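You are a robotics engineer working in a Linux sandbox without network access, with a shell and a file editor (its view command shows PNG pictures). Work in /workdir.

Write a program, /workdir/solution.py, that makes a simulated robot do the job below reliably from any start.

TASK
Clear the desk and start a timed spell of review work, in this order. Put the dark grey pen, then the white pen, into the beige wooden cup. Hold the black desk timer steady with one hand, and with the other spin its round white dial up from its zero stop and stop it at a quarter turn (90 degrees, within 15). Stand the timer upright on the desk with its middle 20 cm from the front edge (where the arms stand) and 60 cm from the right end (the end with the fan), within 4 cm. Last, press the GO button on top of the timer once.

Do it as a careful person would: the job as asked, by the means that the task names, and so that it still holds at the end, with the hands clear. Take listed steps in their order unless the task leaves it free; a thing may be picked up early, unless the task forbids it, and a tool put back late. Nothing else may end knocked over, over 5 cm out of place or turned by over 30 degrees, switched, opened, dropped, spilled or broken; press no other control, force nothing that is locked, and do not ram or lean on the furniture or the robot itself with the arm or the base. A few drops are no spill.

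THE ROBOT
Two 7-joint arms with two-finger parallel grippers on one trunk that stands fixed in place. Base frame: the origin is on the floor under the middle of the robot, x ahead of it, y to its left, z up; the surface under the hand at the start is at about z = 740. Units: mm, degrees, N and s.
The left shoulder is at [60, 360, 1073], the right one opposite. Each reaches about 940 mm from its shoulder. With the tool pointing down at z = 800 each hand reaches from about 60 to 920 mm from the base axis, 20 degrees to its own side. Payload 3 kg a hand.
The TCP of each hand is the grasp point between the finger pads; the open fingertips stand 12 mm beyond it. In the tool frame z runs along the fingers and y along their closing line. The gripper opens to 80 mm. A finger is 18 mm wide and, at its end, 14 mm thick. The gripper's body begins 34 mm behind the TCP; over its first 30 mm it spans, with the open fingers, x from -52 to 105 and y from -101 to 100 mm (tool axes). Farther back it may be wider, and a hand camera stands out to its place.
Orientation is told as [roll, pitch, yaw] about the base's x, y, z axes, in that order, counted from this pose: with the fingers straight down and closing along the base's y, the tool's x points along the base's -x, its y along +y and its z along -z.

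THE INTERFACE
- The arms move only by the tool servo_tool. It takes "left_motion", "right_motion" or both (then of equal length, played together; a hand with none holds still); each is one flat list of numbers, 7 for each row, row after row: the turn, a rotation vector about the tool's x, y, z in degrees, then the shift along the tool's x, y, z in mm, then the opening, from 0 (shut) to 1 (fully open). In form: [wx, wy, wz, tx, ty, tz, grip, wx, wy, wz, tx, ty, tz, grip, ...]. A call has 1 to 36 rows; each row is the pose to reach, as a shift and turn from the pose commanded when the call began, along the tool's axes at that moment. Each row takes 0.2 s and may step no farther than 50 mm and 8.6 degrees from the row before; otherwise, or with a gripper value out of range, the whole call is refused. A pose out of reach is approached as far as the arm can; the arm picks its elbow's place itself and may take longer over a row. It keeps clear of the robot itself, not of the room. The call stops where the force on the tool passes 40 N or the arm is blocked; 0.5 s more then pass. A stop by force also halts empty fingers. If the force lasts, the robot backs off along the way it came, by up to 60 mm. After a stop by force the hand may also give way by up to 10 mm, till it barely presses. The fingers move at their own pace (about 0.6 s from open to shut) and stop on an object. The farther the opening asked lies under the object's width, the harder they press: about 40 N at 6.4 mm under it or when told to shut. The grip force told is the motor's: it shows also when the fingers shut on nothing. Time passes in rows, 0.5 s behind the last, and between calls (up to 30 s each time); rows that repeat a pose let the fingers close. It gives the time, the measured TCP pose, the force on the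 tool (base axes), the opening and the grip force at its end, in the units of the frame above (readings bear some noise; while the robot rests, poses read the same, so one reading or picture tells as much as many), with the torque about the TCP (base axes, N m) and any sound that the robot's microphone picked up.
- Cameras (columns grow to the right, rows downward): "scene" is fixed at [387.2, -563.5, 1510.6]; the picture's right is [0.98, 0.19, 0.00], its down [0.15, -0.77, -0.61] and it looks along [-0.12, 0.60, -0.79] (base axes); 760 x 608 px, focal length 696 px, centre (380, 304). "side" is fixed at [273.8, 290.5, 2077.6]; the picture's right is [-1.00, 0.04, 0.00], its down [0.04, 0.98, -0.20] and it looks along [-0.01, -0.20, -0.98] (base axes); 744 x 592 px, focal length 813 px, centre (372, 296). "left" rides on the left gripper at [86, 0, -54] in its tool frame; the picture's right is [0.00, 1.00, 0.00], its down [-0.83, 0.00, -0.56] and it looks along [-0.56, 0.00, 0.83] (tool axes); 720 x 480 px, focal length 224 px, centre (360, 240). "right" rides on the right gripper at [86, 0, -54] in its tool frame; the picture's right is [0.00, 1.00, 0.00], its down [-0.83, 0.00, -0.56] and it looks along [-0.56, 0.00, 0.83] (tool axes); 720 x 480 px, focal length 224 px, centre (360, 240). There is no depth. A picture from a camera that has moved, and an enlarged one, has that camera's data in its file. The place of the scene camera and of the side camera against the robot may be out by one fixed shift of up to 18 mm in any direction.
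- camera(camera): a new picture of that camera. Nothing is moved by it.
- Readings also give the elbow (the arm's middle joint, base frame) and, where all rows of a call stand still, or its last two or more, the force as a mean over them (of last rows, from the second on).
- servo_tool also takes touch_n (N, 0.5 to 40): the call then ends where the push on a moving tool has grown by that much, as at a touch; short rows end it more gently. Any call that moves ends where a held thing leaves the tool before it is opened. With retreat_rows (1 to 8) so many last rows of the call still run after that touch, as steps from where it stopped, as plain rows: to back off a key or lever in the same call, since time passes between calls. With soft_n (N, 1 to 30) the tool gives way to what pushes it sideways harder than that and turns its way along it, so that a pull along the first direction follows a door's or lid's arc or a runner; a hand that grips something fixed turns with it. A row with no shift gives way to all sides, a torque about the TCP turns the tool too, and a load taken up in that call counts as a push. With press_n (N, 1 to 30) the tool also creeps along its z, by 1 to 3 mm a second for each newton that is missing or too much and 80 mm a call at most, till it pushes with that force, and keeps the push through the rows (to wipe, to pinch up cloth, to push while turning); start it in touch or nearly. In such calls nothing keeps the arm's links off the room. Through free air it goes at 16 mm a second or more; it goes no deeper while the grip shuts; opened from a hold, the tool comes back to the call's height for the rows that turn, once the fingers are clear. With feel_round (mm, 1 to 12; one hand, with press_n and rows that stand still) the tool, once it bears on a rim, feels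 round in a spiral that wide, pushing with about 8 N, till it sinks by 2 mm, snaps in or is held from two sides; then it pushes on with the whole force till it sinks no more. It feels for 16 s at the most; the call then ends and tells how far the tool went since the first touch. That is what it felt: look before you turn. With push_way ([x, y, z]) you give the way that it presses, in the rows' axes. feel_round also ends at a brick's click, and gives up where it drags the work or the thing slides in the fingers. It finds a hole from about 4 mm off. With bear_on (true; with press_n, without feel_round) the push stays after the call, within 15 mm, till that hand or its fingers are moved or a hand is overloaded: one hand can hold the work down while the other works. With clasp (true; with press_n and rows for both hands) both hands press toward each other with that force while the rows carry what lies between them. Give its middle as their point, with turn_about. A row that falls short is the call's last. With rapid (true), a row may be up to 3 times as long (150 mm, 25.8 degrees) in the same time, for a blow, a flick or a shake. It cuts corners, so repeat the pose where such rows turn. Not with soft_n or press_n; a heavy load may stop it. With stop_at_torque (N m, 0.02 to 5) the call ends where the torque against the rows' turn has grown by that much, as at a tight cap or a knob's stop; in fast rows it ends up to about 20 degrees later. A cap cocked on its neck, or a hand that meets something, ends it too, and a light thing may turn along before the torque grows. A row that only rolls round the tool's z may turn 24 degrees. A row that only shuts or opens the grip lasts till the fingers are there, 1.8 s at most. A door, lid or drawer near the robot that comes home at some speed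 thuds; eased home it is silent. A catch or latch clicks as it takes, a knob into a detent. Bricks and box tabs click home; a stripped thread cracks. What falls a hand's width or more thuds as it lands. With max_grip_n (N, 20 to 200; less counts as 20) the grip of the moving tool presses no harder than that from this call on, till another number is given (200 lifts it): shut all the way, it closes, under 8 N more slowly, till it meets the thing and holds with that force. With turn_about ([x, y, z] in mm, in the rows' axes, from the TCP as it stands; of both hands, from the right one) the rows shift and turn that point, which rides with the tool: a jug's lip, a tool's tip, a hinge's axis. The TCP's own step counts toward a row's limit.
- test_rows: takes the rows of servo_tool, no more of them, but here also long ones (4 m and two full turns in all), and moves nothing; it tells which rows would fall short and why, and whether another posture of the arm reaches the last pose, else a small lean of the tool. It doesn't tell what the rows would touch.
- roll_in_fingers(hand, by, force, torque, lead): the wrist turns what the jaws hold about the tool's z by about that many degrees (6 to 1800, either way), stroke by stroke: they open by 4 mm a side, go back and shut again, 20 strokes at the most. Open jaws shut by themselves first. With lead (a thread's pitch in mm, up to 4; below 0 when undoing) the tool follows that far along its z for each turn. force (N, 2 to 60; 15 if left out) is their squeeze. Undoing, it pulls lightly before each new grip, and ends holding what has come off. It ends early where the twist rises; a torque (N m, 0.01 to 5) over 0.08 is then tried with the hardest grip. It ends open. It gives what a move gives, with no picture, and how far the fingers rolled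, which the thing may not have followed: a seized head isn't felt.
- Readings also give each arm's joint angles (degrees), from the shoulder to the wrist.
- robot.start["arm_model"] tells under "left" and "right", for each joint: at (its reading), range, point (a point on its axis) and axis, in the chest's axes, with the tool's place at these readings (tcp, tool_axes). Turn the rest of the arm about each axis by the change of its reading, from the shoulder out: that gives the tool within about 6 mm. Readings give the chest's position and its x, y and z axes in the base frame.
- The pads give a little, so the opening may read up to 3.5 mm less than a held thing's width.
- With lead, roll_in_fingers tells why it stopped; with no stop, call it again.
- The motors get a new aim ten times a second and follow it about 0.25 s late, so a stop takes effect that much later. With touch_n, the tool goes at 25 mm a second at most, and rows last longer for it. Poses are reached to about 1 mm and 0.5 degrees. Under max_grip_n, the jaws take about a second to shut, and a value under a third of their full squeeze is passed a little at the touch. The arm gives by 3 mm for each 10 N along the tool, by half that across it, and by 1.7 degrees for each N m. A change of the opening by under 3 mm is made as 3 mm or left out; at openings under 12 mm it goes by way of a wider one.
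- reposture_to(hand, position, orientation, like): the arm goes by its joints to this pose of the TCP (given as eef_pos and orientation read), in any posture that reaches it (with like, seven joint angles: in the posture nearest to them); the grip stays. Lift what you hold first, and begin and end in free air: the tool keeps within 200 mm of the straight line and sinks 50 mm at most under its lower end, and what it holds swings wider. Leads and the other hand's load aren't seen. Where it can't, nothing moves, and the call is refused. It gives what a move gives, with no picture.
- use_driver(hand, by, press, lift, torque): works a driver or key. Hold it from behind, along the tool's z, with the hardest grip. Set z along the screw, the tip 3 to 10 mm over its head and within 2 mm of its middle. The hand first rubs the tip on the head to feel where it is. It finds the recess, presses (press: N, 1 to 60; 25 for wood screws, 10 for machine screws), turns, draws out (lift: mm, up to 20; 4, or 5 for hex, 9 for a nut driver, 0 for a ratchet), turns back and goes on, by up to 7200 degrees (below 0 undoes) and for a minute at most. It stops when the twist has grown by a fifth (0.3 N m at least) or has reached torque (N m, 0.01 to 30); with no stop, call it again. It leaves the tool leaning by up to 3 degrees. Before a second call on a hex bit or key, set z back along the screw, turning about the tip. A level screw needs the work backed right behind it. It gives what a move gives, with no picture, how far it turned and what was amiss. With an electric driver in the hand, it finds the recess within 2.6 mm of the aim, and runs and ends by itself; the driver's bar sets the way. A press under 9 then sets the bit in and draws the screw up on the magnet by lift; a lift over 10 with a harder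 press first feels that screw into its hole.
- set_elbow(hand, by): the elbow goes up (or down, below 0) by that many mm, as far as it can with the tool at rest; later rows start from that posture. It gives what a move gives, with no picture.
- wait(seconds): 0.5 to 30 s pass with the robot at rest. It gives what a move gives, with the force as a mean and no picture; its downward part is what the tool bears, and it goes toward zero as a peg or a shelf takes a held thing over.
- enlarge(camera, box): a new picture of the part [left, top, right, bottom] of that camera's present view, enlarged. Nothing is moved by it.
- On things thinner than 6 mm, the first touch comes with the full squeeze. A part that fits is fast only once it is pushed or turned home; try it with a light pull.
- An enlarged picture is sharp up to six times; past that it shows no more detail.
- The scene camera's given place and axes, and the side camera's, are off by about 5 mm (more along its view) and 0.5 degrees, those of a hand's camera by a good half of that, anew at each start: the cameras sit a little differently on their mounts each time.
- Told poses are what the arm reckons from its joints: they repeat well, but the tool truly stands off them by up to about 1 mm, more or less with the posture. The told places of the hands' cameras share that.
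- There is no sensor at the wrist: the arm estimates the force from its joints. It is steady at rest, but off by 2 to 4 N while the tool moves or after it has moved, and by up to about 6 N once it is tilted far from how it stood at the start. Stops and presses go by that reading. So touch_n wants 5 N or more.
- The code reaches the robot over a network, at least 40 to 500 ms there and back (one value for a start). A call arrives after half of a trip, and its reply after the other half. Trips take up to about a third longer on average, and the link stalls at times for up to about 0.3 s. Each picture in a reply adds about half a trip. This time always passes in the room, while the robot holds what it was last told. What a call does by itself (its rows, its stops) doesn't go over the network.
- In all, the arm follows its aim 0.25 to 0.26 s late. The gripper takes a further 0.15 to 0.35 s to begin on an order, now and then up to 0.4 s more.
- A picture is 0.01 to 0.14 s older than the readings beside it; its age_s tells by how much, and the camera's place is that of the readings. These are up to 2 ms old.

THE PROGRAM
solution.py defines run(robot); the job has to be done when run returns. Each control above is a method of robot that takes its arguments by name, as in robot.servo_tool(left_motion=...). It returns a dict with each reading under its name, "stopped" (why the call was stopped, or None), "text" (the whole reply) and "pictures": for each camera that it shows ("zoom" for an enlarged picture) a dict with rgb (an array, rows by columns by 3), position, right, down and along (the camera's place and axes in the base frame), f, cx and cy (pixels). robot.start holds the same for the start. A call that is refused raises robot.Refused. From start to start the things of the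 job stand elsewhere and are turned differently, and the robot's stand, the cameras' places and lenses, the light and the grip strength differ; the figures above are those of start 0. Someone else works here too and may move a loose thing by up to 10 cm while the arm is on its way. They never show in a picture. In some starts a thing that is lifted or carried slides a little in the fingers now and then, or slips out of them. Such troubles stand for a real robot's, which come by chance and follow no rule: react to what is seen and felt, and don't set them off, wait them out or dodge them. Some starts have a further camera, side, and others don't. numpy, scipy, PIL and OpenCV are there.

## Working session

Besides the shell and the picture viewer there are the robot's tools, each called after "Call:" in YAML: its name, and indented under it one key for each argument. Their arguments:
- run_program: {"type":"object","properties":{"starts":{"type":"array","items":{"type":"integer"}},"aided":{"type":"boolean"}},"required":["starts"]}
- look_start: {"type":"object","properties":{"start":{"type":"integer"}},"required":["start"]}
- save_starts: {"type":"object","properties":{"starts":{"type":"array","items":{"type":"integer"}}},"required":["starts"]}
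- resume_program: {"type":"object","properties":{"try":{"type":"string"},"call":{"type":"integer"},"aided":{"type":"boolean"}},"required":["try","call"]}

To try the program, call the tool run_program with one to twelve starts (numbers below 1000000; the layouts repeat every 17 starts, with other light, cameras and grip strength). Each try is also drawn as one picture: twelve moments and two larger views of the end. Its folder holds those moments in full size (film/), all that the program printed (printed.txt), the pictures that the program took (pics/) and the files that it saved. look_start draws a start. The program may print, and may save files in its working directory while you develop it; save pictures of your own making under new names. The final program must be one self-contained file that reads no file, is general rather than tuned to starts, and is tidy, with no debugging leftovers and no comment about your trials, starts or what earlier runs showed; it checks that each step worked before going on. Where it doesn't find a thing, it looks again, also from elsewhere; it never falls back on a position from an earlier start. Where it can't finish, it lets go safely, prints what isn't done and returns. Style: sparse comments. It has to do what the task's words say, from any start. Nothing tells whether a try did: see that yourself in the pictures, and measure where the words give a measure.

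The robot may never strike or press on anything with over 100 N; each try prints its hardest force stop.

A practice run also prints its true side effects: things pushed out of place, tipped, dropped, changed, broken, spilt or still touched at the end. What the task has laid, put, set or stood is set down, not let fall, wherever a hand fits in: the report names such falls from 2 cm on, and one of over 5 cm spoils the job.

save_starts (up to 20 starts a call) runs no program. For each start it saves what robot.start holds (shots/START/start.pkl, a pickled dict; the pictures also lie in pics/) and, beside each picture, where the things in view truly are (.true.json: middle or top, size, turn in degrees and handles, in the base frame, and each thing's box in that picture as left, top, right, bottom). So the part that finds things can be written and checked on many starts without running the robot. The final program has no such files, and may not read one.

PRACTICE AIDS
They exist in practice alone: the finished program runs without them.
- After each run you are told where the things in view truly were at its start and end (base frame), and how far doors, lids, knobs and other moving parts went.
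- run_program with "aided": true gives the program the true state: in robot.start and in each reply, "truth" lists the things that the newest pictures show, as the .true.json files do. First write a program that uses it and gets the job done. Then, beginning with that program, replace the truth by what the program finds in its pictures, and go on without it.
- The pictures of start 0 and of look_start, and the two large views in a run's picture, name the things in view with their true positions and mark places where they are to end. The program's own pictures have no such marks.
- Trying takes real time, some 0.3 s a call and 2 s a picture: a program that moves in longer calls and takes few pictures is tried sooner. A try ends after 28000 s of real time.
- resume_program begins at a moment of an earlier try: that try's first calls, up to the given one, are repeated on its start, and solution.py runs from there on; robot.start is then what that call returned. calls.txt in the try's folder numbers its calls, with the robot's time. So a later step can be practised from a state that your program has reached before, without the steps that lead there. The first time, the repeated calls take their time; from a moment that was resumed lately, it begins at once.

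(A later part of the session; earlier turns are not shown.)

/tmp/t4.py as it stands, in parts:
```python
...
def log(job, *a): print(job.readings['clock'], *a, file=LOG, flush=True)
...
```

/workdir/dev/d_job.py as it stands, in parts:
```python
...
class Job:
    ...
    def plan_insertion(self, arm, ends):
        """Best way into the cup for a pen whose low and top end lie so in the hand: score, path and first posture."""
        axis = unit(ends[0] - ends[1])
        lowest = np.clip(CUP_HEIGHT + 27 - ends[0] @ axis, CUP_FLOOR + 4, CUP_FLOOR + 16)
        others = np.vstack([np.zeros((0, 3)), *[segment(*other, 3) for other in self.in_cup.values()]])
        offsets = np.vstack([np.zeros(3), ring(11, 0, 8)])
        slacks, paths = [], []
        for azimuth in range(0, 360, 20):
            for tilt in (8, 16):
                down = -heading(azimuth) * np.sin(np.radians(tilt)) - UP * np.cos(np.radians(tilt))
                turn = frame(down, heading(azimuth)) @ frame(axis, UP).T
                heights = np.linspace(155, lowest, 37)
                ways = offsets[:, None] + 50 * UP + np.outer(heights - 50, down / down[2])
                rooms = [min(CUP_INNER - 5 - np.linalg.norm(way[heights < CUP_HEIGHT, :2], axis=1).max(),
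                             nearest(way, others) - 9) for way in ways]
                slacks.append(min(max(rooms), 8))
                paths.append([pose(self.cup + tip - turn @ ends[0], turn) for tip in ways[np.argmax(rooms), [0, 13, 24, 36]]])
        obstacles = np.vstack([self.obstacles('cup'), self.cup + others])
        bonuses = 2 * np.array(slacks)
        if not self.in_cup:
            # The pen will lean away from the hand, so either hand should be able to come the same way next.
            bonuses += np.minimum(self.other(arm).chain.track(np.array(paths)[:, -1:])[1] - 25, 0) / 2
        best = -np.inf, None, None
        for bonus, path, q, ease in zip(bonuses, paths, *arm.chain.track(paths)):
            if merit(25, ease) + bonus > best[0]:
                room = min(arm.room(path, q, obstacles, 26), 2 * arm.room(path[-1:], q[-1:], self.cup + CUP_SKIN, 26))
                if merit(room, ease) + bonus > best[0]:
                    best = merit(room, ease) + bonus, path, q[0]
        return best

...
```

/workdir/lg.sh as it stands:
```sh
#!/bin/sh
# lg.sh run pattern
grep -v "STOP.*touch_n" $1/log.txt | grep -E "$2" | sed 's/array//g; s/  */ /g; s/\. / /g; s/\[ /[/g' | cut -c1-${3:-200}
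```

Call:
run_program:
  starts: [12,13,14,15,16,23,26]
  aided: true

```text
start 12: the program crashed; ended at 4 s after 4 calls; force stops 0; side effects: none; picture: runs/012_start12/film.png
truly, at the start (base frame, mm): pen middle [413.0, 458.0, 744.0], turned -176.0 degrees; wooden pen cup middle [522.0, -168.0, 782.0], turned 90.0 degrees; pen middle [324.0, -32.0, 745.0], turned -68.0 degrees; desk timer middle [487.0, 207.0, 782.0], turned 54.0 degrees; timer dial middle [493.0, 168.0, 784.0], turned to 0.0 degrees (shut 0.0, open 300.0); desk front strip top [420.0, 300.0, 740.0], turned -90.0 degrees; timer start button middle [505.0, 231.0, 823.0], slid to -0.0 (shut 0.0, open 2.0); rubber stamp middle [670.0, -330.0, 779.0], turned -85.0 degrees; highlighter middle [855.0, -90.0, 749.0], turned -75.0 degrees; ink pad middle [804.0, -330.0, 746.0], turned -90.0 degrees; ink pad lid middle [879.0, -330.0, 754.0], turned to 175.0 degrees (shut 0.0, open 175.0)
truly, at the end (base frame, mm): pen middle [413.0, 458.0, 744.0], turned -176.0 degrees; wooden pen cup middle [522.0, -168.0, 782.0], turned 90.0 degrees; pen middle [324.0, -32.0, 745.0], turned -68.0 degrees; desk timer middle [487.0, 207.0, 782.0], turned 54.0 degrees; timer dial middle [493.0, 168.0, 784.0], turned to 0.0 degrees (shut 0.0, open 300.0); desk front strip top [420.0, 300.0, 740.0], turned -90.0 degrees; timer start button middle [505.0, 231.0, 823.0], slid to -0.0 (shut 0.0, open 2.0)
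truly, parts that move: timer dial turns from 0 (shut) to 300 (open) degrees: 0 at the start, 0 to 0 on the way, 0 at the end; timer start button slides from 0 (shut) to 2 (open) mm: -0 at the start, -0 to -0 on the way, -0 at the end; ink pad lid turns from 0 (shut) to 175 (open) degrees: 175 at the start, 175 to 175 on the way, 175 at the end
Traceback (most recent call last):
  File "solution.py", line 784, in run
    print(job.attempt(4, job.put_in_cup, GREY_PEN), job.attempt(4, job.put_in_cup, WHITE_PEN), job.attempt(7, job.tend_timer))
          ~~~~~~~~~~~^^^^^^^^^^^^^^^^^^^^^^^^^^^^^
  File "solution.py", line 774, in attempt
    if step(*arguments):
       ~~~~^^^^^^^^^^^^
  File "solution.py", line 557, in put_in_cup
    arm = self.take_pen(pen)
  File "solution.py", line 492, in take_pen
    plan = self.plan_pen(pen)
  File "solution.py", line 455, in plan_pen
    score += min(55, self.plan_insertion(arm, ends)[0])
                     ~~~~~~~~~~~~~~~~~~~^^^^^^^^^^^
  File "solution.py", line 481, in plan_insertion
    bonuses += np.minimum(self.other(arm).chain.track(np.array(paths)[:, -1:])[1] - 25, 0) / 2
numpy._core._exceptions._UFuncOutputCastingError: Cannot cast ufunc 'add' output from dtype('float64') to dtype('int64') with casting rule 'same_kind'

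start 13: the program crashed; ended at 4 s after 4 calls; force stops 0; side effects: none; picture: runs/012_start13/film.png
truly, at the start (base frame, mm): pen middle [536.0, 389.0, 744.0], turned -74.0 degrees; wooden pen cup middle [400.0, -156.0, 782.0], turned 7.0 degrees; pen middle [405.0, 27.0, 745.0], turned 22.0 degrees; desk timer middle [576.0, 47.0, 782.0], turned -109.0 degrees; timer dial middle [559.0, 82.0, 784.0], turned to 0.0 degrees (shut 0.0, open 300.0); desk front strip top [470.0, 300.0, 740.0], turned -90.0 degrees; timer start button middle [566.0, 19.0, 823.0], slid to -0.0 (shut 0.0, open 2.0); rubber stamp middle [720.0, -330.0, 779.0], turned -85.0 degrees; ink pad middle [854.0, -330.0, 746.0], turned -90.0 degrees
truly, at the end (base frame, mm): pen middle [536.0, 389.0, 744.0], turned -74.0 degrees; wooden pen cup middle [400.0, -156.0, 782.0], turned 7.0 degrees; pen middle [405.0, 27.0, 745.0], turned 22.0 degrees; desk timer middle [576.0, 47.0, 782.0], turned -109.0 degrees; timer dial middle [559.0, 82.0, 784.0], turned to 0.0 degrees (shut 0.0, open 300.0); desk front strip top [470.0, 300.0, 740.0], turned -90.0 degrees; timer start button middle [566.0, 19.0, 823.0], slid to -0.0 (shut 0.0, open 2.0)
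truly, parts that move: timer dial turns from 0 (shut) to 300 (open) degrees: 0 at the start, 0 to 0 on the way, 0 at the end; timer start button slides from 0 (shut) to 2 (open) mm: -0 at the start, -0 to -0 on the way, -0 at the end
Traceback (most recent call last):
  File "solution.py", line 784, in run
    print(job.attempt(4, job.put_in_cup, GREY_PEN), job.attempt(4, job.put_in_cup, WHITE_PEN), job.attempt(7, job.tend_timer))
          ~~~~~~~~~~~^^^^^^^^^^^^^^^^^^^^^^^^^^^^^
  File "solution.py", line 774, in attempt
    if step(*arguments):
       ~~~~^^^^^^^^^^^^
  File "solution.py", line 557, in put_in_cup
    arm = self.take_pen(pen)
  File "solution.py", line 492, in take_pen
    plan = self.plan_pen(pen)
  File "solution.py", line 455, in plan_pen
    score += min(55, self.plan_insertion(arm, ends)[0])
                     ~~~~~~~~~~~~~~~~~~~^^^^^^^^^^^
  File "solution.py", line 481, in plan_insertion
    bonuses += np.minimum(self.other(arm).chain.track(np.array(paths)[:, -1:])[1] - 25, 0) / 2
numpy._core._exceptions._UFuncOutputCastingError: Cannot cast ufunc 'add' output from dtype('float64') to dtype('int64') with casting rule 'same_kind'

start 14: the program crashed; ended at 7 s after 4 calls; force stops 0; side effects: none; picture: runs/012_start14/film.png
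truly, at the start (base frame, mm): pen middle [460.0, 408.0, 744.0], turned 172.0 degrees; wooden pen cup middle [281.0, -118.0, 782.0], turned -47.0 degrees; pen middle [376.0, 4.0, 745.0], turned -28.0 degrees; desk timer middle [439.0, 232.0, 782.0], turned -64.0 degrees; timer dial middle [401.0, 245.0, 784.0], turned to 0.0 degrees (shut 0.0, open 300.0); desk front strip top [370.0, 300.0, 740.0], turned -90.0 degrees; timer start button middle [452.0, 205.0, 823.0], slid to -0.0 (shut 0.0, open 2.0); right mouse button middle [760.0, 189.0, 763.0], slid to -0.0 (shut 0.0, open 1.0); left mouse button middle [755.0, 210.0, 771.0], slid to -0.0 (shut 0.0, open 1.0); computer mouse middle [725.0, 206.0, 758.0], turned -77.0 degrees; mug middle [849.0, 60.0, 778.0], turned -115.0 degrees; scroll wheel middle [763.0, 198.0, 762.0], turned to 0.0 degrees (shut 0.0, open 360.0); highlighter middle [805.0, -90.0, 749.0], turned -75.0 degrees; note sheet middle [652.0, 419.0, 749.0], its own corners [[635.0, 311.0, 743.0], [752.0, 376.0, 752.0], [669.0, 527.0, 752.0], [552.0, 461.0, 741.0]], 100% lying open; booklet middle [643.0, 432.0, 747.0], its own corners [[639.0, 306.0, 743.0], [646.0, 310.0, 745.0], [534.0, 488.0, 740.0], [528.0, 484.0, 740.0]], 52% lying open; right arrow key middle [674.0, 310.0, 746.0], slid to -0.0 (shut 0.0, open 1.0)
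truly, at the end (base frame, mm): pen middle [460.0, 408.0, 744.0], turned 172.0 degrees; wooden pen cup middle [281.0, -118.0, 782.0], turned -47.0 degrees; pen middle [376.0, 4.0, 745.0], turned -28.0 degrees; desk timer middle [439.0, 232.0, 782.0], turned -64.0 degrees; timer dial middle [401.0, 245.0, 784.0], turned to 0.0 degrees (shut 0.0, open 300.0); desk front strip top [370.0, 300.0, 740.0], turned -90.0 degrees; timer start button middle [452.0, 205.0, 823.0], slid to -0.0 (shut 0.0, open 2.0); rubber stamp middle [620.0, -330.0, 779.0], turned -85.0 degrees
truly, parts that move: timer dial turns from 0 (shut) to 300 (open) degrees: 0 at the start, 0 to 0 on the way, 0 at the end; timer start button slides from 0 (shut) to 2 (open) mm: -0 at the start, -0 to -0 on the way, -0 at the end; right mouse button slides from 0 (shut) to 1 (open) mm: -0 at the start, -0 to -0 on the way, -0 at the end; left mouse button slides from 0 (shut) to 1 (open) mm: -0 at the start, -0 to -0 on the way, -0 at the end; scroll wheel turns from 0 (shut) to 360 (open) degrees: 0 at the start, 0 to 0 on the way, 0 at the end; right arrow key slides from 0 (shut) to 1 (open) mm: -0 at the start, -0 to -0 on the way, -0 at the end; up arrow key slides from 0 (shut) to 1 (open) mm: -0 at the start, -0 to -0 on the way, -0 at the end; right shift key slides from 0 (shut) to 1 (open) mm: -0 at the start, -0 to -0 on the way, -0 at the end
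Traceback (most recent call last):
  File "solution.py", line 784, in run
    print(job.attempt(4, job.put_in_cup, GREY_PEN), job.attempt(4, job.put_in_cup, WHITE_PEN), job.attempt(7, job.tend_timer))
          ~~~~~~~~~~~^^^^^^^^^^^^^^^^^^^^^^^^^^^^^
  File "solution.py", line 774, in attempt
    if step(*arguments):
       ~~~~^^^^^^^^^^^^
  File "solution.py", line 557, in put_in_cup
    arm = self.take_pen(pen)
  File "solution.py", line 492, in take_pen
    plan = self.plan_pen(pen)
  File "solution.py", line 455, in plan_pen
    score += min(55, self.plan_insertion(arm, ends)[0])
                     ~~~~~~~~~~~~~~~~~~~^^^^^^^^^^^
  File "solution.py", line 481, in plan_insertion
    bonuses += np.minimum(self.other(arm).chain.track(np.array(paths)[:, -1:])[1] - 25, 0) / 2
numpy._core._exceptions._UFuncOutputCastingError: Cannot cast ufunc 'add' output from dtype('float64') to dtype('int64') with casting rule 'same_kind'

start 15: the program crashed; ended at 5 s after 4 calls; force stops 0; side effects: none; picture: runs/012_start15/film.png
truly, at the start (base frame, mm): pen middle [433.0, 192.0, 744.0], turned 141.0 degrees; wooden pen cup middle [520.0, -307.0, 782.0], turned 102.0 degrees; pen middle [591.0, 23.0, 745.0], turned -75.0 degrees; desk timer middle [497.0, -47.0, 782.0], turned -53.0 degrees; timer dial middle [458.0, -41.0, 784.0], turned to 0.0 degrees (shut 0.0, open 300.0); desk front strip top [470.0, 300.0, 740.0], turned -90.0 degrees; timer start button middle [515.0, -71.0, 823.0], slid to -0.0 (shut 0.0, open 2.0); rubber stamp middle [720.0, -330.0, 779.0], turned -85.0 degrees; left mouse button middle [855.0, 210.0, 771.0], slid to -0.0 (shut 0.0, open 1.0); computer mouse middle [825.0, 206.0, 758.0], turned -77.0 degrees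; right mouse button middle [860.0, 189.0, 763.0], slid to -0.0 (shut 0.0, open 1.0); right arrow key middle [774.0, 310.0, 746.0], slid to -0.0 (shut 0.0, open 1.0); right shift key middle [793.0, 312.0, 747.0], slid to -0.0 (shut 0.0, open 1.0); enter key middle [812.0, 318.0, 748.0], slid to -0.0 (shut 0.0, open 1.0); up arrow key middle [791.0, 333.0, 747.0], slid to -0.0 (shut 0.0, open 1.0); hash key middle [831.0, 313.0, 749.0], slid to -0.0 (shut 0.0, open 1.0)
truly, at the end (base frame, mm): pen middle [433.0, 192.0, 744.0], turned 141.0 degrees; wooden pen cup middle [520.0, -307.0, 782.0], turned 102.0 degrees; pen middle [591.0, 23.0, 745.0], turned -75.0 degrees; desk timer middle [497.0, -47.0, 782.0], turned -53.0 degrees; timer dial middle [458.0, -41.0, 784.0], turned to 0.0 degrees (shut 0.0, open 300.0); desk front strip top [470.0, 300.0, 740.0], turned -90.0 degrees; timer start button middle [515.0, -71.0, 823.0], slid to -0.0 (shut 0.0, open 2.0)
truly, parts that move: timer dial turns from 0 (shut) to 300 (open) degrees: 0 at the start, 0 to 0 on the way, 0 at the end; timer start button slides from 0 (shut) to 2 (open) mm: -0 at the start, -0 to -0 on the way, -0 at the end; left mouse button slides from 0 (shut) to 1 (open) mm: -0 at the start, -0 to -0 on the way, -0 at the end; right mouse button slides from 0 (shut) to 1 (open) mm: -0 at the start, -0 to -0 on the way, -0 at the end; right arrow key slides from 0 (shut) to 1 (open) mm: -0 at the start, -0 to -0 on the way, -0 at the end; right shift key slides from 0 (shut) to 1 (open) mm: -0 at the start, -0 to -0 on the way, -0 at the end; enter key slides from 0 (shut) to 1 (open) mm: -0 at the start, -0 to -0 on the way, -0 at the end; up arrow key slides from 0 (shut) to 1 (open) mm: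 -0 at the start, -0 to -0 on the way, -0 at the end
Traceback (most recent call last):
  File "solution.py", line 784, in run
    print(job.attempt(4, job.put_in_cup, GREY_PEN), job.attempt(4, job.put_in_cup, WHITE_PEN), job.attempt(7, job.tend_timer))
          ~~~~~~~~~~~^^^^^^^^^^^^^^^^^^^^^^^^^^^^^
  File "solution.py", line 774, in attempt
    if step(*arguments):
       ~~~~^^^^^^^^^^^^
  File "solution.py", line 557, in put_in_cup
    arm = self.take_pen(pen)
  File "solution.py", line 492, in take_pen
    plan = self.plan_pen(pen)
  File "solution.py", line 455, in plan_pen
    score += min(55, self.plan_insertion(arm, ends)[0])
                     ~~~~~~~~~~~~~~~~~~~^^^^^^^^^^^
  File "solution.py", line 481, in plan_insertion
    bonuses += np.minimum(self.other(arm).chain.track(np.array(paths)[:, -1:])[1] - 25, 0) / 2
numpy._core._exceptions._UFuncOutputCastingError: Cannot cast ufunc 'add' output from dtype('float64') to dtype('int64') with casting rule 'same_kind'

start 16: the program crashed; ended at 5 s after 4 calls; force stops 0; side effects: none; picture: runs/012_start16/film.png
truly, at the start (base frame, mm): pen middle [388.0, 433.0, 744.0], turned 110.0 degrees; wooden pen cup middle [381.0, -61.0, 782.0], turned -23.0 degrees; pen middle [505.0, -318.0, 745.0], turned -44.0 degrees; desk timer middle [541.0, 1.0, 782.0], turned 56.0 degrees; timer dial middle [548.0, -38.0, 784.0], turned to 0.0 degrees (shut 0.0, open 300.0); desk front strip top [470.0, 250.0, 740.0], turned -90.0 degrees; timer start button middle [558.0, 26.0, 823.0], slid to -0.0 (shut 0.0, open 2.0); rubber stamp middle [720.0, -380.0, 779.0], turned -85.0 degrees; right arrow key middle [774.0, 260.0, 746.0], slid to -0.0 (shut 0.0, open 1.0); right shift key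 middle [793.0, 261.0, 747.0], slid to -0.0 (shut 0.0, open 1.0); up arrow key middle [791.0, 283.0, 747.0], slid to -0.0 (shut 0.0, open 1.0); note sheet middle [752.0, 369.0, 749.0], its own corners [[735.0, 261.0, 743.0], [853.0, 326.0, 752.0], [769.0, 476.0, 752.0], [652.0, 411.0, 741.0]], 100% lying open; booklet middle [743.0, 382.0, 747.0], its own corners [[739.0, 256.0, 743.0], [746.0, 260.0, 745.0], [634.0, 438.0, 740.0], [628.0, 434.0, 740.0]], 52% lying open; enter key middle [812.0, 268.0, 748.0], slid to -0.0 (shut 0.0, open 1.0); quote key middle [809.0, 294.0, 748.0], slid to -0.0 (shut 0.0, open 1.0); hash key middle [831.0, 263.0, 749.0], slid to -0.0 (shut 0.0, open 1.0)
truly, at the end (base frame, mm): pen middle [388.0, 433.0, 744.0], turned 110.0 degrees; wooden pen cup middle [381.0, -61.0, 782.0], turned -23.0 degrees; pen middle [505.0, -318.0, 745.0], turned -44.0 degrees; desk timer middle [541.0, 1.0, 782.0], turned 56.0 degrees; timer dial middle [548.0, -38.0, 784.0], turned to 0.0 degrees (shut 0.0, open 300.0); desk front strip top [470.0, 250.0, 740.0], turned -90.0 degrees; timer start button middle [558.0, 26.0, 823.0], slid to -0.0 (shut 0.0, open 2.0)
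truly, parts that move: timer dial turns from 0 (shut) to 300 (open) degrees: 0 at the start, 0 to 0 on the way, 0 at the end; timer start button slides from 0 (shut) to 2 (open) mm: -0 at the start, -0 to -0 on the way, -0 at the end; right arrow key slides from 0 (shut) to 1 (open) mm: -0 at the start, -0 to -0 on the way, -0 at the end; right shift key slides from 0 (shut) to 1 (open) mm: -0 at the start, -0 to -0 on the way, -0 at the end; up arrow key slides from 0 (shut) to 1 (open) mm: -0 at the start, -0 to -0 on the way, -0 at the end; enter key slides from 0 (shut) to 1 (open) mm: -0 at the start, -0 to -0 on the way, -0 at the end; quote key slides from 0 (shut) to 1 (open) mm: -0 at the start, -0 to -0 on the way, -0 at the end; hash key slides from 0 (shut) to 1 (open) mm: -0 at the start, -0 to -0 on the way, -0 at the end
Traceback (most recent call last):
  File "solution.py", line 784, in run
    print(job.attempt(4, job.put_in_cup, GREY_PEN), job.attempt(4, job.put_in_cup, WHITE_PEN), job.attempt(7, job.tend_timer))
          ~~~~~~~~~~~^^^^^^^^^^^^^^^^^^^^^^^^^^^^^
  File "solution.py", line 774, in attempt
    if step(*arguments):
       ~~~~^^^^^^^^^^^^
  File "solution.py", line 557, in put_in_cup
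    arm = self.take_pen(pen)
  File "solution.py", line 492, in take_pen
    plan = self.plan_pen(pen)
  File "solution.py", line 455, in plan_pen
    score += min(55, self.plan_insertion(arm, ends)[0])
                     ~~~~~~~~~~~~~~~~~~~^^^^^^^^^^^
  File "solution.py", line 481, in plan_insertion
    bonuses += np.minimum(self.other(arm).chain.track(np.array(paths)[:, -1:])[1] - 25, 0) / 2
numpy._core._exceptions._UFuncOutputCastingError: Cannot cast ufunc 'add' output from dtype('float64') to dtype('int64') with casting rule 'same_kind'

start 23: the program crashed; ended at 4 s after 4 calls; force stops 0; side effects: none; picture: runs/012_start23/film.png
truly, at the start (base frame, mm): pen middle [406.0, 200.0, 744.0], turned 152.0 degrees; wooden pen cup middle [458.0, -176.0, 782.0], turned -90.0 degrees; pen middle [337.0, -337.0, 745.0], turned -52.0 degrees; desk timer middle [519.0, -61.0, 782.0], turned 83.0 degrees; timer dial middle [544.0, -92.0, 784.0], turned to 0.0 degrees (shut 0.0, open 300.0); desk front strip top [420.0, 250.0, 740.0], turned -90.0 degrees; timer start button middle [522.0, -31.0, 823.0], slid to -0.0 (shut 0.0, open 2.0); rubber stamp middle [670.0, -380.0, 779.0], turned -85.0 degrees; index card middle [640.0, -540.0, 740.0], turned -6.0 degrees
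truly, at the end (base frame, mm): pen middle [406.0, 200.0, 744.0], turned 152.0 degrees; wooden pen cup middle [458.0, -176.0, 782.0], turned -90.0 degrees; pen middle [337.0, -337.0, 745.0], turned -52.0 degrees; desk timer middle [519.0, -61.0, 782.0], turned 83.0 degrees; timer dial middle [544.0, -92.0, 784.0], turned to 0.0 degrees (shut 0.0, open 300.0); desk front strip top [420.0, 250.0, 740.0], turned -90.0 degrees; timer start button middle [522.0, -31.0, 823.0], slid to -0.0 (shut 0.0, open 2.0)
truly, parts that move: timer dial turns from 0 (shut) to 300 (open) degrees: 0 at the start, 0 to 0 on the way, 0 at the end; timer start button slides from 0 (shut) to 2 (open) mm: -0 at the start, -0 to -0 on the way, -0 at the end
Traceback (most recent call last):
  File "solution.py", line 784, in run
    print(job.attempt(4, job.put_in_cup, GREY_PEN), job.attempt(4, job.put_in_cup, WHITE_PEN), job.attempt(7, job.tend_timer))
          ~~~~~~~~~~~^^^^^^^^^^^^^^^^^^^^^^^^^^^^^
  File "solution.py", line 774, in attempt
    if step(*arguments):
       ~~~~^^^^^^^^^^^^
  File "solution.py", line 557, in put_in_cup
    arm = self.take_pen(pen)
  File "solution.py", line 492, in take_pen
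    plan = self.plan_pen(pen)
  File "solution.py", line 455, in plan_pen
    score += min(55, self.plan_insertion(arm, ends)[0])
                     ~~~~~~~~~~~~~~~~~~~^^^^^^^^^^^
  File "solution.py", line 481, in plan_insertion
    bonuses += np.minimum(self.other(arm).chain.track(np.array(paths)[:, -1:])[1] - 25, 0) / 2
numpy._core._exceptions._UFuncOutputCastingError: Cannot cast ufunc 'add' output from dtype('float64') to dtype('int64') with casting rule 'same_kind'

start 26: the program crashed; ended at 6 s after 4 calls; force stops 0; side effects: none; picture: runs/012_start26/film.png
truly, at the start (base frame, mm): pen middle [408.0, 218.0, 744.0], turned 13.0 degrees; wooden pen cup middle [363.0, -58.0, 782.0], turned 114.0 degrees; pen middle [342.0, -226.0, 745.0], turned -121.0 degrees; desk timer middle [438.0, 319.0, 782.0], turned -129.0 degrees; timer dial middle [434.0, 358.0, 784.0], turned to 0.0 degrees (shut 0.0, open 300.0); desk front strip top [420.0, 250.0, 740.0], turned -90.0 degrees; timer start button middle [419.0, 296.0, 823.0], slid to -0.0 (shut 0.0, open 2.0); booklet middle [693.0, 382.0, 747.0], its own corners [[689.0, 256.0, 743.0], [696.0, 260.0, 745.0], [584.0, 438.0, 740.0], [578.0, 434.0, 740.0]], 52% lying open; note sheet middle [702.0, 369.0, 749.0], its own corners [[685.0, 261.0, 743.0], [803.0, 326.0, 752.0], [719.0, 477.0, 752.0], [602.0, 411.0, 741.0]], 100% lying open; function key middle [703.0, 489.0, 746.0], slid to -0.0 (shut 0.0, open 1.0); control key middle [702.0, 510.0, 746.0], slid to -0.0 (shut 0.0, open 1.0); mouse back button middle [766.0, 179.0, 767.0], slid to -0.0 (shut 0.0, open 1.0); left shift key middle [721.0, 503.0, 747.0], slid to -0.0 (shut 0.0, open 1.0); computer mouse middle [775.0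, 156.0, 758.0], turned -77.0 degrees
truly, at the end (base frame, mm): pen middle [408.0, 218.0, 744.0], turned 13.0 degrees; wooden pen cup middle [363.0, -58.0, 782.0], turned 114.0 degrees; pen middle [342.0, -226.0, 745.0], turned -121.0 degrees; desk timer middle [438.0, 319.0, 782.0], turned -129.0 degrees; timer dial middle [434.0, 358.0, 784.0], turned to 0.0 degrees (shut 0.0, open 300.0); desk front strip top [420.0, 250.0, 740.0], turned -90.0 degrees; timer start button middle [419.0, 296.0, 823.0], slid to -0.0 (shut 0.0, open 2.0)
truly, parts that move: timer dial turns from 0 (shut) to 300 (open) degrees: 0 at the start, 0 to 0 on the way, 0 at the end; timer start button slides from 0 (shut) to 2 (open) mm: -0 at the start, -0 to -0 on the way, -0 at the end; function key slides from 0 (shut) to 1 (open) mm: -0 at the start, -0 to -0 on the way, -0 at the end; control key slides from 0 (shut) to 1 (open) mm: -0 at the start, -0 to -0 on the way, -0 at the end; mouse back button slides from 0 (shut) to 1 (open) mm: -0 at the start, -0 to -0 on the way, -0 at the end; left shift key slides from 0 (shut) to 1 (open) mm: -0 at the start, -0 to -0 on the way, -0 at the end
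Traceback (most recent call last):
  File "solution.py", line 784, in run
    print(job.attempt(4, job.put_in_cup, GREY_PEN), job.attempt(4, job.put_in_cup, WHITE_PEN), job.attempt(7, job.tend_timer))
          ~~~~~~~~~~~^^^^^^^^^^^^^^^^^^^^^^^^^^^^^
  File "solution.py", line 774, in attempt
    if step(*arguments):
       ~~~~^^^^^^^^^^^^
  File "solution.py", line 557, in put_in_cup
    arm = self.take_pen(pen)
  File "solution.py", line 492, in take_pen
    plan = self.plan_pen(pen)
  File "solution.py", line 455, in plan_pen
    score += min(55, self.plan_insertion(arm, ends)[0])
                     ~~~~~~~~~~~~~~~~~~~^^^^^^^^^^^
  File "solution.py", line 481, in plan_insertion
    bonuses += np.minimum(self.other(arm).chain.track(np.array(paths)[:, -1:])[1] - 25, 0) / 2
numpy._core._exceptions._UFuncOutputCastingError: Cannot cast ufunc 'add' output from dtype('float64') to dtype('int64') with casting rule 'same_kind'
```

```bash
cd /workdir/dev; sed -i 's/bonuses = 2 \* np.array(slacks)/bonuses = 2. * np.array(slacks)/' d_job.py; sh build.sh a_head.py b_arm.py c_stub.py d_job.py z_truth.py; cat ../solution.py t4.py > /tmp/t4.py; rm -rf ../runs/012_*
cd /tmp; python3 t4.py | sed 's/  */ /g; s/\. / /g; s/np.float64//g' | cut -c1-48 | paste - - -
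```

```text
0 ('left', (24, 30)) 0.1 ('left', (24, 18)) 1.0 	1 ('left', (24, 30)) 0.1 ('left', (24, 18)) 1.1 	2 ('right', (24, 30)) 0.1 ('right', (24, 30)) 0.
3 ('left', (24, 30)) 0.1 ('left', (24, 30)) 1.1 	4 ('left', (24, 30)) 0.1 ('right', (24, 30)) 1.6	5 ('left', (24, 30)) 0.1 ('left', (24, 30)) 0.6 
6 ('left', (24, 30)) 0.1 None 0.7 ('left', (35.0	7 ('left', (24, 30)) 0.1 ('right', (24, 30)) 1.4	8 ('left', (24, 30)) 0.1 ('right', (24, 30)) 1.0
9 ('right', (24, 30)) 0.1 ('right', (32, 5)) 0.5	10 ('left', (24, 30)) 0.1 ('right', (24, 30)) 0.	11 ('left', (24, 30)) 0.1 ('left', (24, 30)) 1.6
12 ('left', (24, 30)) 0.1 ('left', (24, 30)) 1.6	13 ('left', (24, 30)) 0.1 ('left', (24, 30)) 1.5	14 ('left', (24, 30)) 0.1 ('right', (24, 30)) 1.
15 ('right', (24, 30)) 0.1 ('left', (24, 30)) 1.	16 ('left', (24, 30)) 0.1 ('right', (24, 30)) 1.	
```

Call:
run_program:
  starts: [12,13,14,15,16,23]
  aided: true

```text
start 12: the program ran to its end; ended at 198 s after 119 calls; force stops 0; side effects: none; picture: runs/013_start12/film.png
truly, at the start (base frame, mm): pen middle [413.0, 458.0, 744.0], turned -176.0 degrees; wooden pen cup middle [522.0, -168.0, 782.0], turned 90.0 degrees; pen middle [324.0, -32.0, 745.0], turned -68.0 degrees; desk timer middle [487.0, 207.0, 782.0], turned 54.0 degrees; timer dial middle [493.0, 168.0, 784.0], turned to 0.0 degrees (shut 0.0, open 300.0); desk front strip top [420.0, 300.0, 740.0], turned -90.0 degrees; timer start button middle [505.0, 231.0, 823.0], slid to -0.0 (shut 0.0, open 2.0); rubber stamp middle [670.0, -330.0, 779.0], turned -85.0 degrees; highlighter middle [855.0, -90.0, 749.0], turned -75.0 degrees; ink pad middle [804.0, -330.0, 746.0], turned -90.0 degrees; ink pad lid middle [879.0, -330.0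, 754.0], turned to 175.0 degrees (shut 0.0, open 175.0)
truly, at the end (base frame, mm): pen middle [507.0, -171.0, 809.0], turned 19.0 degrees; wooden pen cup middle [522.0, -168.0, 782.0], turned 90.0 degrees; pen middle [519.0, -173.0, 805.0], turned -20.0 degrees; desk timer middle [490.0, -1.0, 782.0], turned 40.0 degrees; timer dial middle [486.0, -40.0, 784.0], turned to 90.0 degrees (shut 0.0, open 300.0); desk front strip top [420.0, 300.0, 740.0], turned -90.0 degrees; timer start button middle [513.0, 19.0, 823.0], slid to -0.0 (shut 0.0, open 2.0)
truly, parts that move: timer dial turns from 0 (shut) to 300 (open) degrees: 0 at the start, 0 to 90 on the way, 90 at the end; timer start button slides from 0 (shut) to 2 (open) mm: -0 at the start, -0 to 1.4 on the way, -0 at the end; ink pad lid turns from 0 (shut) to 175 (open) degrees: 175 at the start, 175 to 175 on the way, 175 at the end; left shift key slides from 0 (shut) to 1 (open) mm: -0 at the start, -0 to -0 on the way, -0 at the end; letter a key slides from 0 (shut) to 1 (open) mm: -0 at the start, -0 to -0 on the way, -0 at the end; caps lock key slides from 0 (shut) to 1 (open) mm: -0 at the start, -0 to -0 on the way, -0 at the end; right arrow key slides from 0 (shut) to 1 (open) mm: -0 at the start, -0 to -0 on the way, -0 at the end; letter e key slides from 0 (shut) to 1 (open) mm: -0 at the start, -0 to -0 on the way, -0 at the end
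True True True

start 13: the program ran to its end; ended at 218 s after 123 calls; force stops 0; side effects: none; picture: runs/013_start13/film.png
truly, at the start (base frame, mm): pen middle [536.0, 389.0, 744.0], turned -74.0 degrees; wooden pen cup middle [400.0, -156.0, 782.0], turned 7.0 degrees; pen middle [405.0, 27.0, 745.0], turned 22.0 degrees; desk timer middle [576.0, 47.0, 782.0], turned -109.0 degrees; timer dial middle [559.0, 82.0, 784.0], turned to 0.0 degrees (shut 0.0, open 300.0); desk front strip top [470.0, 300.0, 740.0], turned -90.0 degrees; timer start button middle [566.0, 19.0, 823.0], slid to -0.0 (shut 0.0, open 2.0); rubber stamp middle [720.0, -330.0, 779.0], turned -85.0 degrees; ink pad middle [854.0, -330.0, 746.0], turned -90.0 degrees
truly, at the end (base frame, mm): pen middle [388.0, -145.0, 811.0], turned -41.0 degrees; wooden pen cup middle [400.0, -156.0, 782.0], turned 7.0 degrees; pen middle [399.0, -139.0, 805.0], turned -25.0 degrees; desk timer middle [540.0, 1.0, 782.0], turned 40.0 degrees; timer dial middle [536.0, -38.0, 784.0], turned to 89.9 degrees (shut 0.0, open 300.0); desk front strip top [470.0, 300.0, 740.0], turned -90.0 degrees; timer start button middle [563.0, 20.0, 823.0], slid to -0.0 (shut 0.0, open 2.0)
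truly, parts that move: timer dial turns from 0 (shut) to 300 (open) degrees: 0 at the start, 0 to 89.9 on the way, 89.9 at the end; timer start button slides from 0 (shut) to 2 (open) mm: -0 at the start, -0 to 1.4 on the way, -0 at the end; control key slides from 0 (shut) to 1 (open) mm: -0 at the start, -0 to -0 on the way, -0 at the end; left shift key slides from 0 (shut) to 1 (open) mm: -0 at the start, -0 to -0 on the way, -0 at the end; right arrow key slides from 0 (shut) to 1 (open) mm: -0 at the start, -0 to -0 on the way, -0 at the end; letter d key slides from 0 (shut) to 1 (open) mm: -0 at the start, -0 to -0 on the way, -0 at the end; letter s key slides from 0 (shut) to 1 (open) mm: -0 at the start, -0 to -0 on the way, -0 at the end; up arrow key slides from 0 (shut) to 1 (open) mm: -0 at the start, -0 to -0 on the way, -0 at the end
True True True

start 14: the program ran to its end; ended at 290 s after 134 calls; force stops 0; side effects: none; picture: runs/013_start14/film.png
truly, at the start (base frame, mm): pen middle [460.0, 408.0, 744.0], turned 172.0 degrees; wooden pen cup middle [281.0, -118.0, 782.0], turned -47.0 degrees; pen middle [376.0, 4.0, 745.0], turned -28.0 degrees; desk timer middle [439.0, 232.0, 782.0], turned -64.0 degrees; timer dial middle [401.0, 245.0, 784.0], turned to 0.0 degrees (shut 0.0, open 300.0); desk front strip top [370.0, 300.0, 740.0], turned -90.0 degrees; timer start button middle [452.0, 205.0, 823.0], slid to -0.0 (shut 0.0, open 2.0); right mouse button middle [760.0, 189.0, 763.0], slid to -0.0 (shut 0.0, open 1.0); left mouse button middle [755.0, 210.0, 771.0], slid to -0.0 (shut 0.0, open 1.0); computer mouse middle [725.0, 206.0, 758.0], turned -77.0 degrees; mug middle [849.0, 60.0, 778.0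], turned -115.0 degrees; scroll wheel middle [763.0, 198.0, 762.0], turned to 0.0 degrees (shut 0.0, open 360.0); highlighter middle [805.0, -90.0, 749.0], turned -75.0 degrees; note sheet middle [652.0, 419.0, 749.0], its own corners [[635.0, 311.0, 743.0], [752.0, 376.0, 752.0], [669.0, 527.0, 752.0], [552.0, 461.0, 741.0]], 100% lying open; booklet middle [643.0, 432.0, 747.0], its own corners [[639.0, 306.0, 743.0], [646.0, 310.0, 745.0], [534.0, 488.0, 740.0], [528.0, 484.0, 740.0]], 52% lying open; right arrow key middle [674.0, 310.0, 746.0], slid to -0.0 (shut 0.0, open 1.0)
truly, at the end (base frame, mm): pen middle [270.0, -116.0, 807.0], turned -18.0 degrees; wooden pen cup middle [281.0, -118.0, 782.0], turned -47.0 degrees; pen middle [278.0, -106.0, 801.0], turned 171.0 degrees; desk timer middle [439.0, 0.0, 782.0], turned 20.0 degrees; timer dial middle [422.0, -36.0, 784.0], turned to 90.7 degrees (shut 0.0, open 300.0); desk front strip top [370.0, 300.0, 740.0], turned -90.0 degrees; timer start button middle [467.0, 10.0, 823.0], slid to -0.0 (shut 0.0, open 2.0); rubber stamp middle [620.0, -330.0, 779.0], turned -85.0 degrees
truly, parts that move: timer dial turns from 0 (shut) to 300 (open) degrees: 0 at the start, 0 to 90.7 on the way, 90.7 at the end; timer start button slides from 0 (shut) to 2 (open) mm: -0 at the start, -0 to 1.5 on the way, -0 at the end; right mouse button slides from 0 (shut) to 1 (open) mm: -0 at the start, -0 to -0 on the way, -0 at the end; left mouse button slides from 0 (shut) to 1 (open) mm: -0 at the start, -0 to -0 on the way, -0 at the end; scroll wheel turns from 0 (shut) to 360 (open) degrees: 0 at the start, 0 to 0 on the way, 0 at the end; right arrow key slides from 0 (shut) to 1 (open) mm: -0 at the start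, -0 to -0 on the way, -0 at the end; up arrow key slides from 0 (shut) to 1 (open) mm: -0 at the start, -0 to -0 on the way, -0 at the end; right shift key slides from 0 (shut) to 1 (open) mm: -0 at the start, -0 to -0 on the way, -0 at the end
True True True

start 15: the program ran to its end; ended at 251 s after 138 calls; force stops 0; side effects: none; picture: runs/013_start15/film.png
truly, at the start (base frame, mm): pen middle [433.0, 192.0, 744.0], turned 141.0 degrees; wooden pen cup middle [520.0, -307.0, 782.0], turned 102.0 degrees; pen middle [591.0, 23.0, 745.0], turned -75.0 degrees; desk timer middle [497.0, -47.0, 782.0], turned -53.0 degrees; timer dial middle [458.0, -41.0, 784.0], turned to 0.0 degrees (shut 0.0, open 300.0); desk front strip top [470.0, 300.0, 740.0], turned -90.0 degrees; timer start button middle [515.0, -71.0, 823.0], slid to -0.0 (shut 0.0, open 2.0); rubber stamp middle [720.0, -330.0, 779.0], turned -85.0 degrees; left mouse button middle [855.0, 210.0, 771.0], slid to -0.0 (shut 0.0, open 1.0); computer mouse middle [825.0, 206.0, 758.0], turned -77.0 degrees; right mouse button middle [860.0, 189.0, 763.0], slid to -0.0 (shut 0.0, open 1.0); right arrow key middle [774.0, 310.0, 746.0], slid to -0.0 (shut 0.0, open 1.0); right shift key middle [793.0, 312.0, 747.0], slid to -0.0 (shut 0.0, open 1.0); enter key middle [812.0, 318.0, 748.0], slid to -0.0 (shut 0.0, open 1.0); up arrow key middle [791.0, 333.0, 747.0], slid to -0.0 (shut 0.0, open 1.0); hash key middle [831.0, 313.0, 749.0], slid to -0.0 (shut 0.0, open 1.0)
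truly, at the end (base frame, mm): pen middle [529.0, -300.0, 807.0], turned -125.0 degrees; wooden pen cup middle [520.0, -307.0, 782.0], turned 102.0 degrees; pen middle [522.0, -291.0, 806.0], turned -141.0 degrees; desk timer middle [540.0, -1.0, 782.0], turned 40.0 degrees; timer dial middle [536.0, -41.0, 784.0], turned to 89.9 degrees (shut 0.0, open 300.0); desk front strip top [470.0, 300.0, 740.0], turned -90.0 degrees; timer start button middle [563.0, 18.0, 823.0], slid to -0.0 (shut 0.0, open 2.0)
truly, parts that move: timer dial turns from 0 (shut) to 300 (open) degrees: 0 at the start, 0 to 89.9 on the way, 89.9 at the end; timer start button slides from 0 (shut) to 2 (open) mm: -0 at the start, -0 to 1.4 on the way, -0 at the end; left mouse button slides from 0 (shut) to 1 (open) mm: -0 at the start, -0 to -0 on the way, -0 at the end; right mouse button slides from 0 (shut) to 1 (open) mm: -0 at the start, -0 to -0 on the way, -0 at the end; right arrow key slides from 0 (shut) to 1 (open) mm: -0 at the start, -0 to -0 on the way, -0 at the end; right shift key slides from 0 (shut) to 1 (open) mm: -0 at the start, -0 to -0 on the way, -0 at the end; enter key slides from 0 (shut) to 1 (open) mm: -0 at the start, -0 to -0 on the way, -0 at the end; up arrow key slides from 0 (shut) to 1 (open) mm: -0 at the start, -0 to -0 on the way, -0 at the end
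75.2 put_in_cup pen moved [-18.  81.   0.]
True True True

start 16: the program ran to its end; ended at 289 s after 166 calls; force stops 0; side effects: none; picture: runs/013_start16/film.png
truly, at the start (base frame, mm): pen middle [388.0, 433.0, 744.0], turned 110.0 degrees; wooden pen cup middle [381.0, -61.0, 782.0], turned -23.0 degrees; pen middle [505.0, -318.0, 745.0], turned -44.0 degrees; desk timer middle [541.0, 1.0, 782.0], turned 56.0 degrees; timer dial middle [548.0, -38.0, 784.0], turned to 0.0 degrees (shut 0.0, open 300.0); desk front strip top [470.0, 250.0, 740.0], turned -90.0 degrees; timer start button middle [558.0, 26.0, 823.0], slid to -0.0 (shut 0.0, open 2.0); rubber stamp middle [720.0, -380.0, 779.0], turned -85.0 degrees; right arrow key middle [774.0, 260.0, 746.0], slid to -0.0 (shut 0.0, open 1.0); right shift key middle [793.0, 261.0, 747.0], slid to -0.0 (shut 0.0, open 1.0); up arrow key middle [791.0, 283.0, 747.0], slid to -0.0 (shut 0.0, open 1.0); note sheet middle [752.0, 369.0, 749.0], its own corners [[735.0, 261.0, 743.0], [853.0, 326.0, 752.0], [769.0, 476.0, 752.0], [652.0, 411.0, 741.0]], 100% lying open; booklet middle [743.0, 382.0, 747.0], its own corners [[739.0, 256.0, 743.0], [746.0, 260.0, 745.0], [634.0, 438.0, 740.0], [628.0, 434.0, 740.0]], 52% lying open; enter key middle [812.0, 268.0, 748.0], slid to -0.0 (shut 0.0, open 1.0); quote key middle [809.0, 294.0, 748.0], slid to -0.0 (shut 0.0, open 1.0); hash key middle [831.0, 263.0, 749.0], slid to -0.0 (shut 0.0, open 1.0)
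truly, at the end (base frame, mm): pen middle [371.0, -47.0, 811.0], turned -49.0 degrees; wooden pen cup middle [381.0, -61.0, 782.0], turned -23.0 degrees; pen middle [364.0, -57.0, 805.0], turned 117.0 degrees; desk timer middle [539.0, -51.0, 782.0], turned 20.0 degrees; timer dial middle [523.0, -87.0, 784.0], turned to 90.0 degrees (shut 0.0, open 300.0); desk front strip top [470.0, 250.0, 740.0], turned -90.0 degrees; timer start button middle [568.0, -40.0, 823.0], slid to -0.0 (shut 0.0, open 2.0)
truly, parts that move: timer dial turns from 0 (shut) to 300 (open) degrees: 0 at the start, 0 to 90 on the way, 90 at the end; timer start button slides from 0 (shut) to 2 (open) mm: -0 at the start, -0 to 1.3 on the way, -0 at the end; right arrow key slides from 0 (shut) to 1 (open) mm: -0 at the start, -0 to -0 on the way, -0 at the end; right shift key slides from 0 (shut) to 1 (open) mm: -0 at the start, -0 to -0 on the way, -0 at the end; up arrow key slides from 0 (shut) to 1 (open) mm: -0 at the start, -0 to -0 on the way, -0 at the end; enter key slides from 0 (shut) to 1 (open) mm: -0 at the start, -0 to -0 on the way, -0 at the end; quote key slides from 0 (shut) to 1 (open) mm: -0 at the start, -0 to -0 on the way, -0 at the end; hash key slides from 0 (shut) to 1 (open) mm: -0 at the start, -0 to -0 on the way, -0 at the end
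80.9 put_in_cup it slipped out of the fingers
True True True

start 23: the program ran to its end; ended at 205 s after 123 calls; force stops 0; side effects: none; picture: runs/013_start23/film.png
truly, at the start (base frame, mm): pen middle [406.0, 200.0, 744.0], turned 152.0 degrees; wooden pen cup middle [458.0, -176.0, 782.0], turned -90.0 degrees; pen middle [337.0, -337.0, 745.0], turned -52.0 degrees; desk timer middle [519.0, -61.0, 782.0], turned 83.0 degrees; timer dial middle [544.0, -92.0, 784.0], turned to 0.0 degrees (shut 0.0, open 300.0); desk front strip top [420.0, 250.0, 740.0], turned -90.0 degrees; timer start button middle [522.0, -31.0, 823.0], slid to -0.0 (shut 0.0, open 2.0); rubber stamp middle [670.0, -380.0, 779.0], turned -85.0 degrees; index card middle [640.0, -540.0, 740.0], turned -6.0 degrees
truly, at the end (base frame, mm): pen middle [443.0, -172.0, 810.0], turned -10.0 degrees; wooden pen cup middle [458.0, -176.0, 782.0], turned -90.0 degrees; pen middle [451.0, -184.0, 800.0], turned 167.0 degrees; desk timer middle [490.0, -50.0, 782.0], turned 40.0 degrees; timer dial middle [487.0, -89.0, 784.0], turned to 89.9 degrees (shut 0.0, open 300.0); desk front strip top [420.0, 250.0, 740.0], turned -90.0 degrees; timer start button middle [513.0, -30.0, 823.0], slid to -0.0 (shut 0.0, open 2.0)
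truly, parts that move: timer dial turns from 0 (shut) to 300 (open) degrees: 0 at the start, 0 to 89.9 on the way, 89.9 at the end; timer start button slides from 0 (shut) to 2 (open) mm: -0 at the start, -0 to 1.3 on the way, -0 at the end; right arrow key slides from 0 (shut) to 1 (open) mm: -0 at the start, -0 to -0 on the way, -0 at the end; right shift key slides from 0 (shut) to 1 (open) mm: -0 at the start, -0 to -0 on the way, -0 at the end; mouse back button slides from 0 (shut) to 1 (open) mm: -0 at the start, -0 to -0 on the way, -0 at the end; enter key slides from 0 (shut) to 1 (open) mm: -0 at the start, -0 to -0 on the way, -0 at the end; mouse forward button slides from 0 (shut) to 1 (open) mm: -0 at the start, -0 to -0 on the way, -0 at the end; hash key slides from 0 (shut) to 1 (open) mm: -0 at the start, -0 to -0 on the way, -0 at the end
True True True
```

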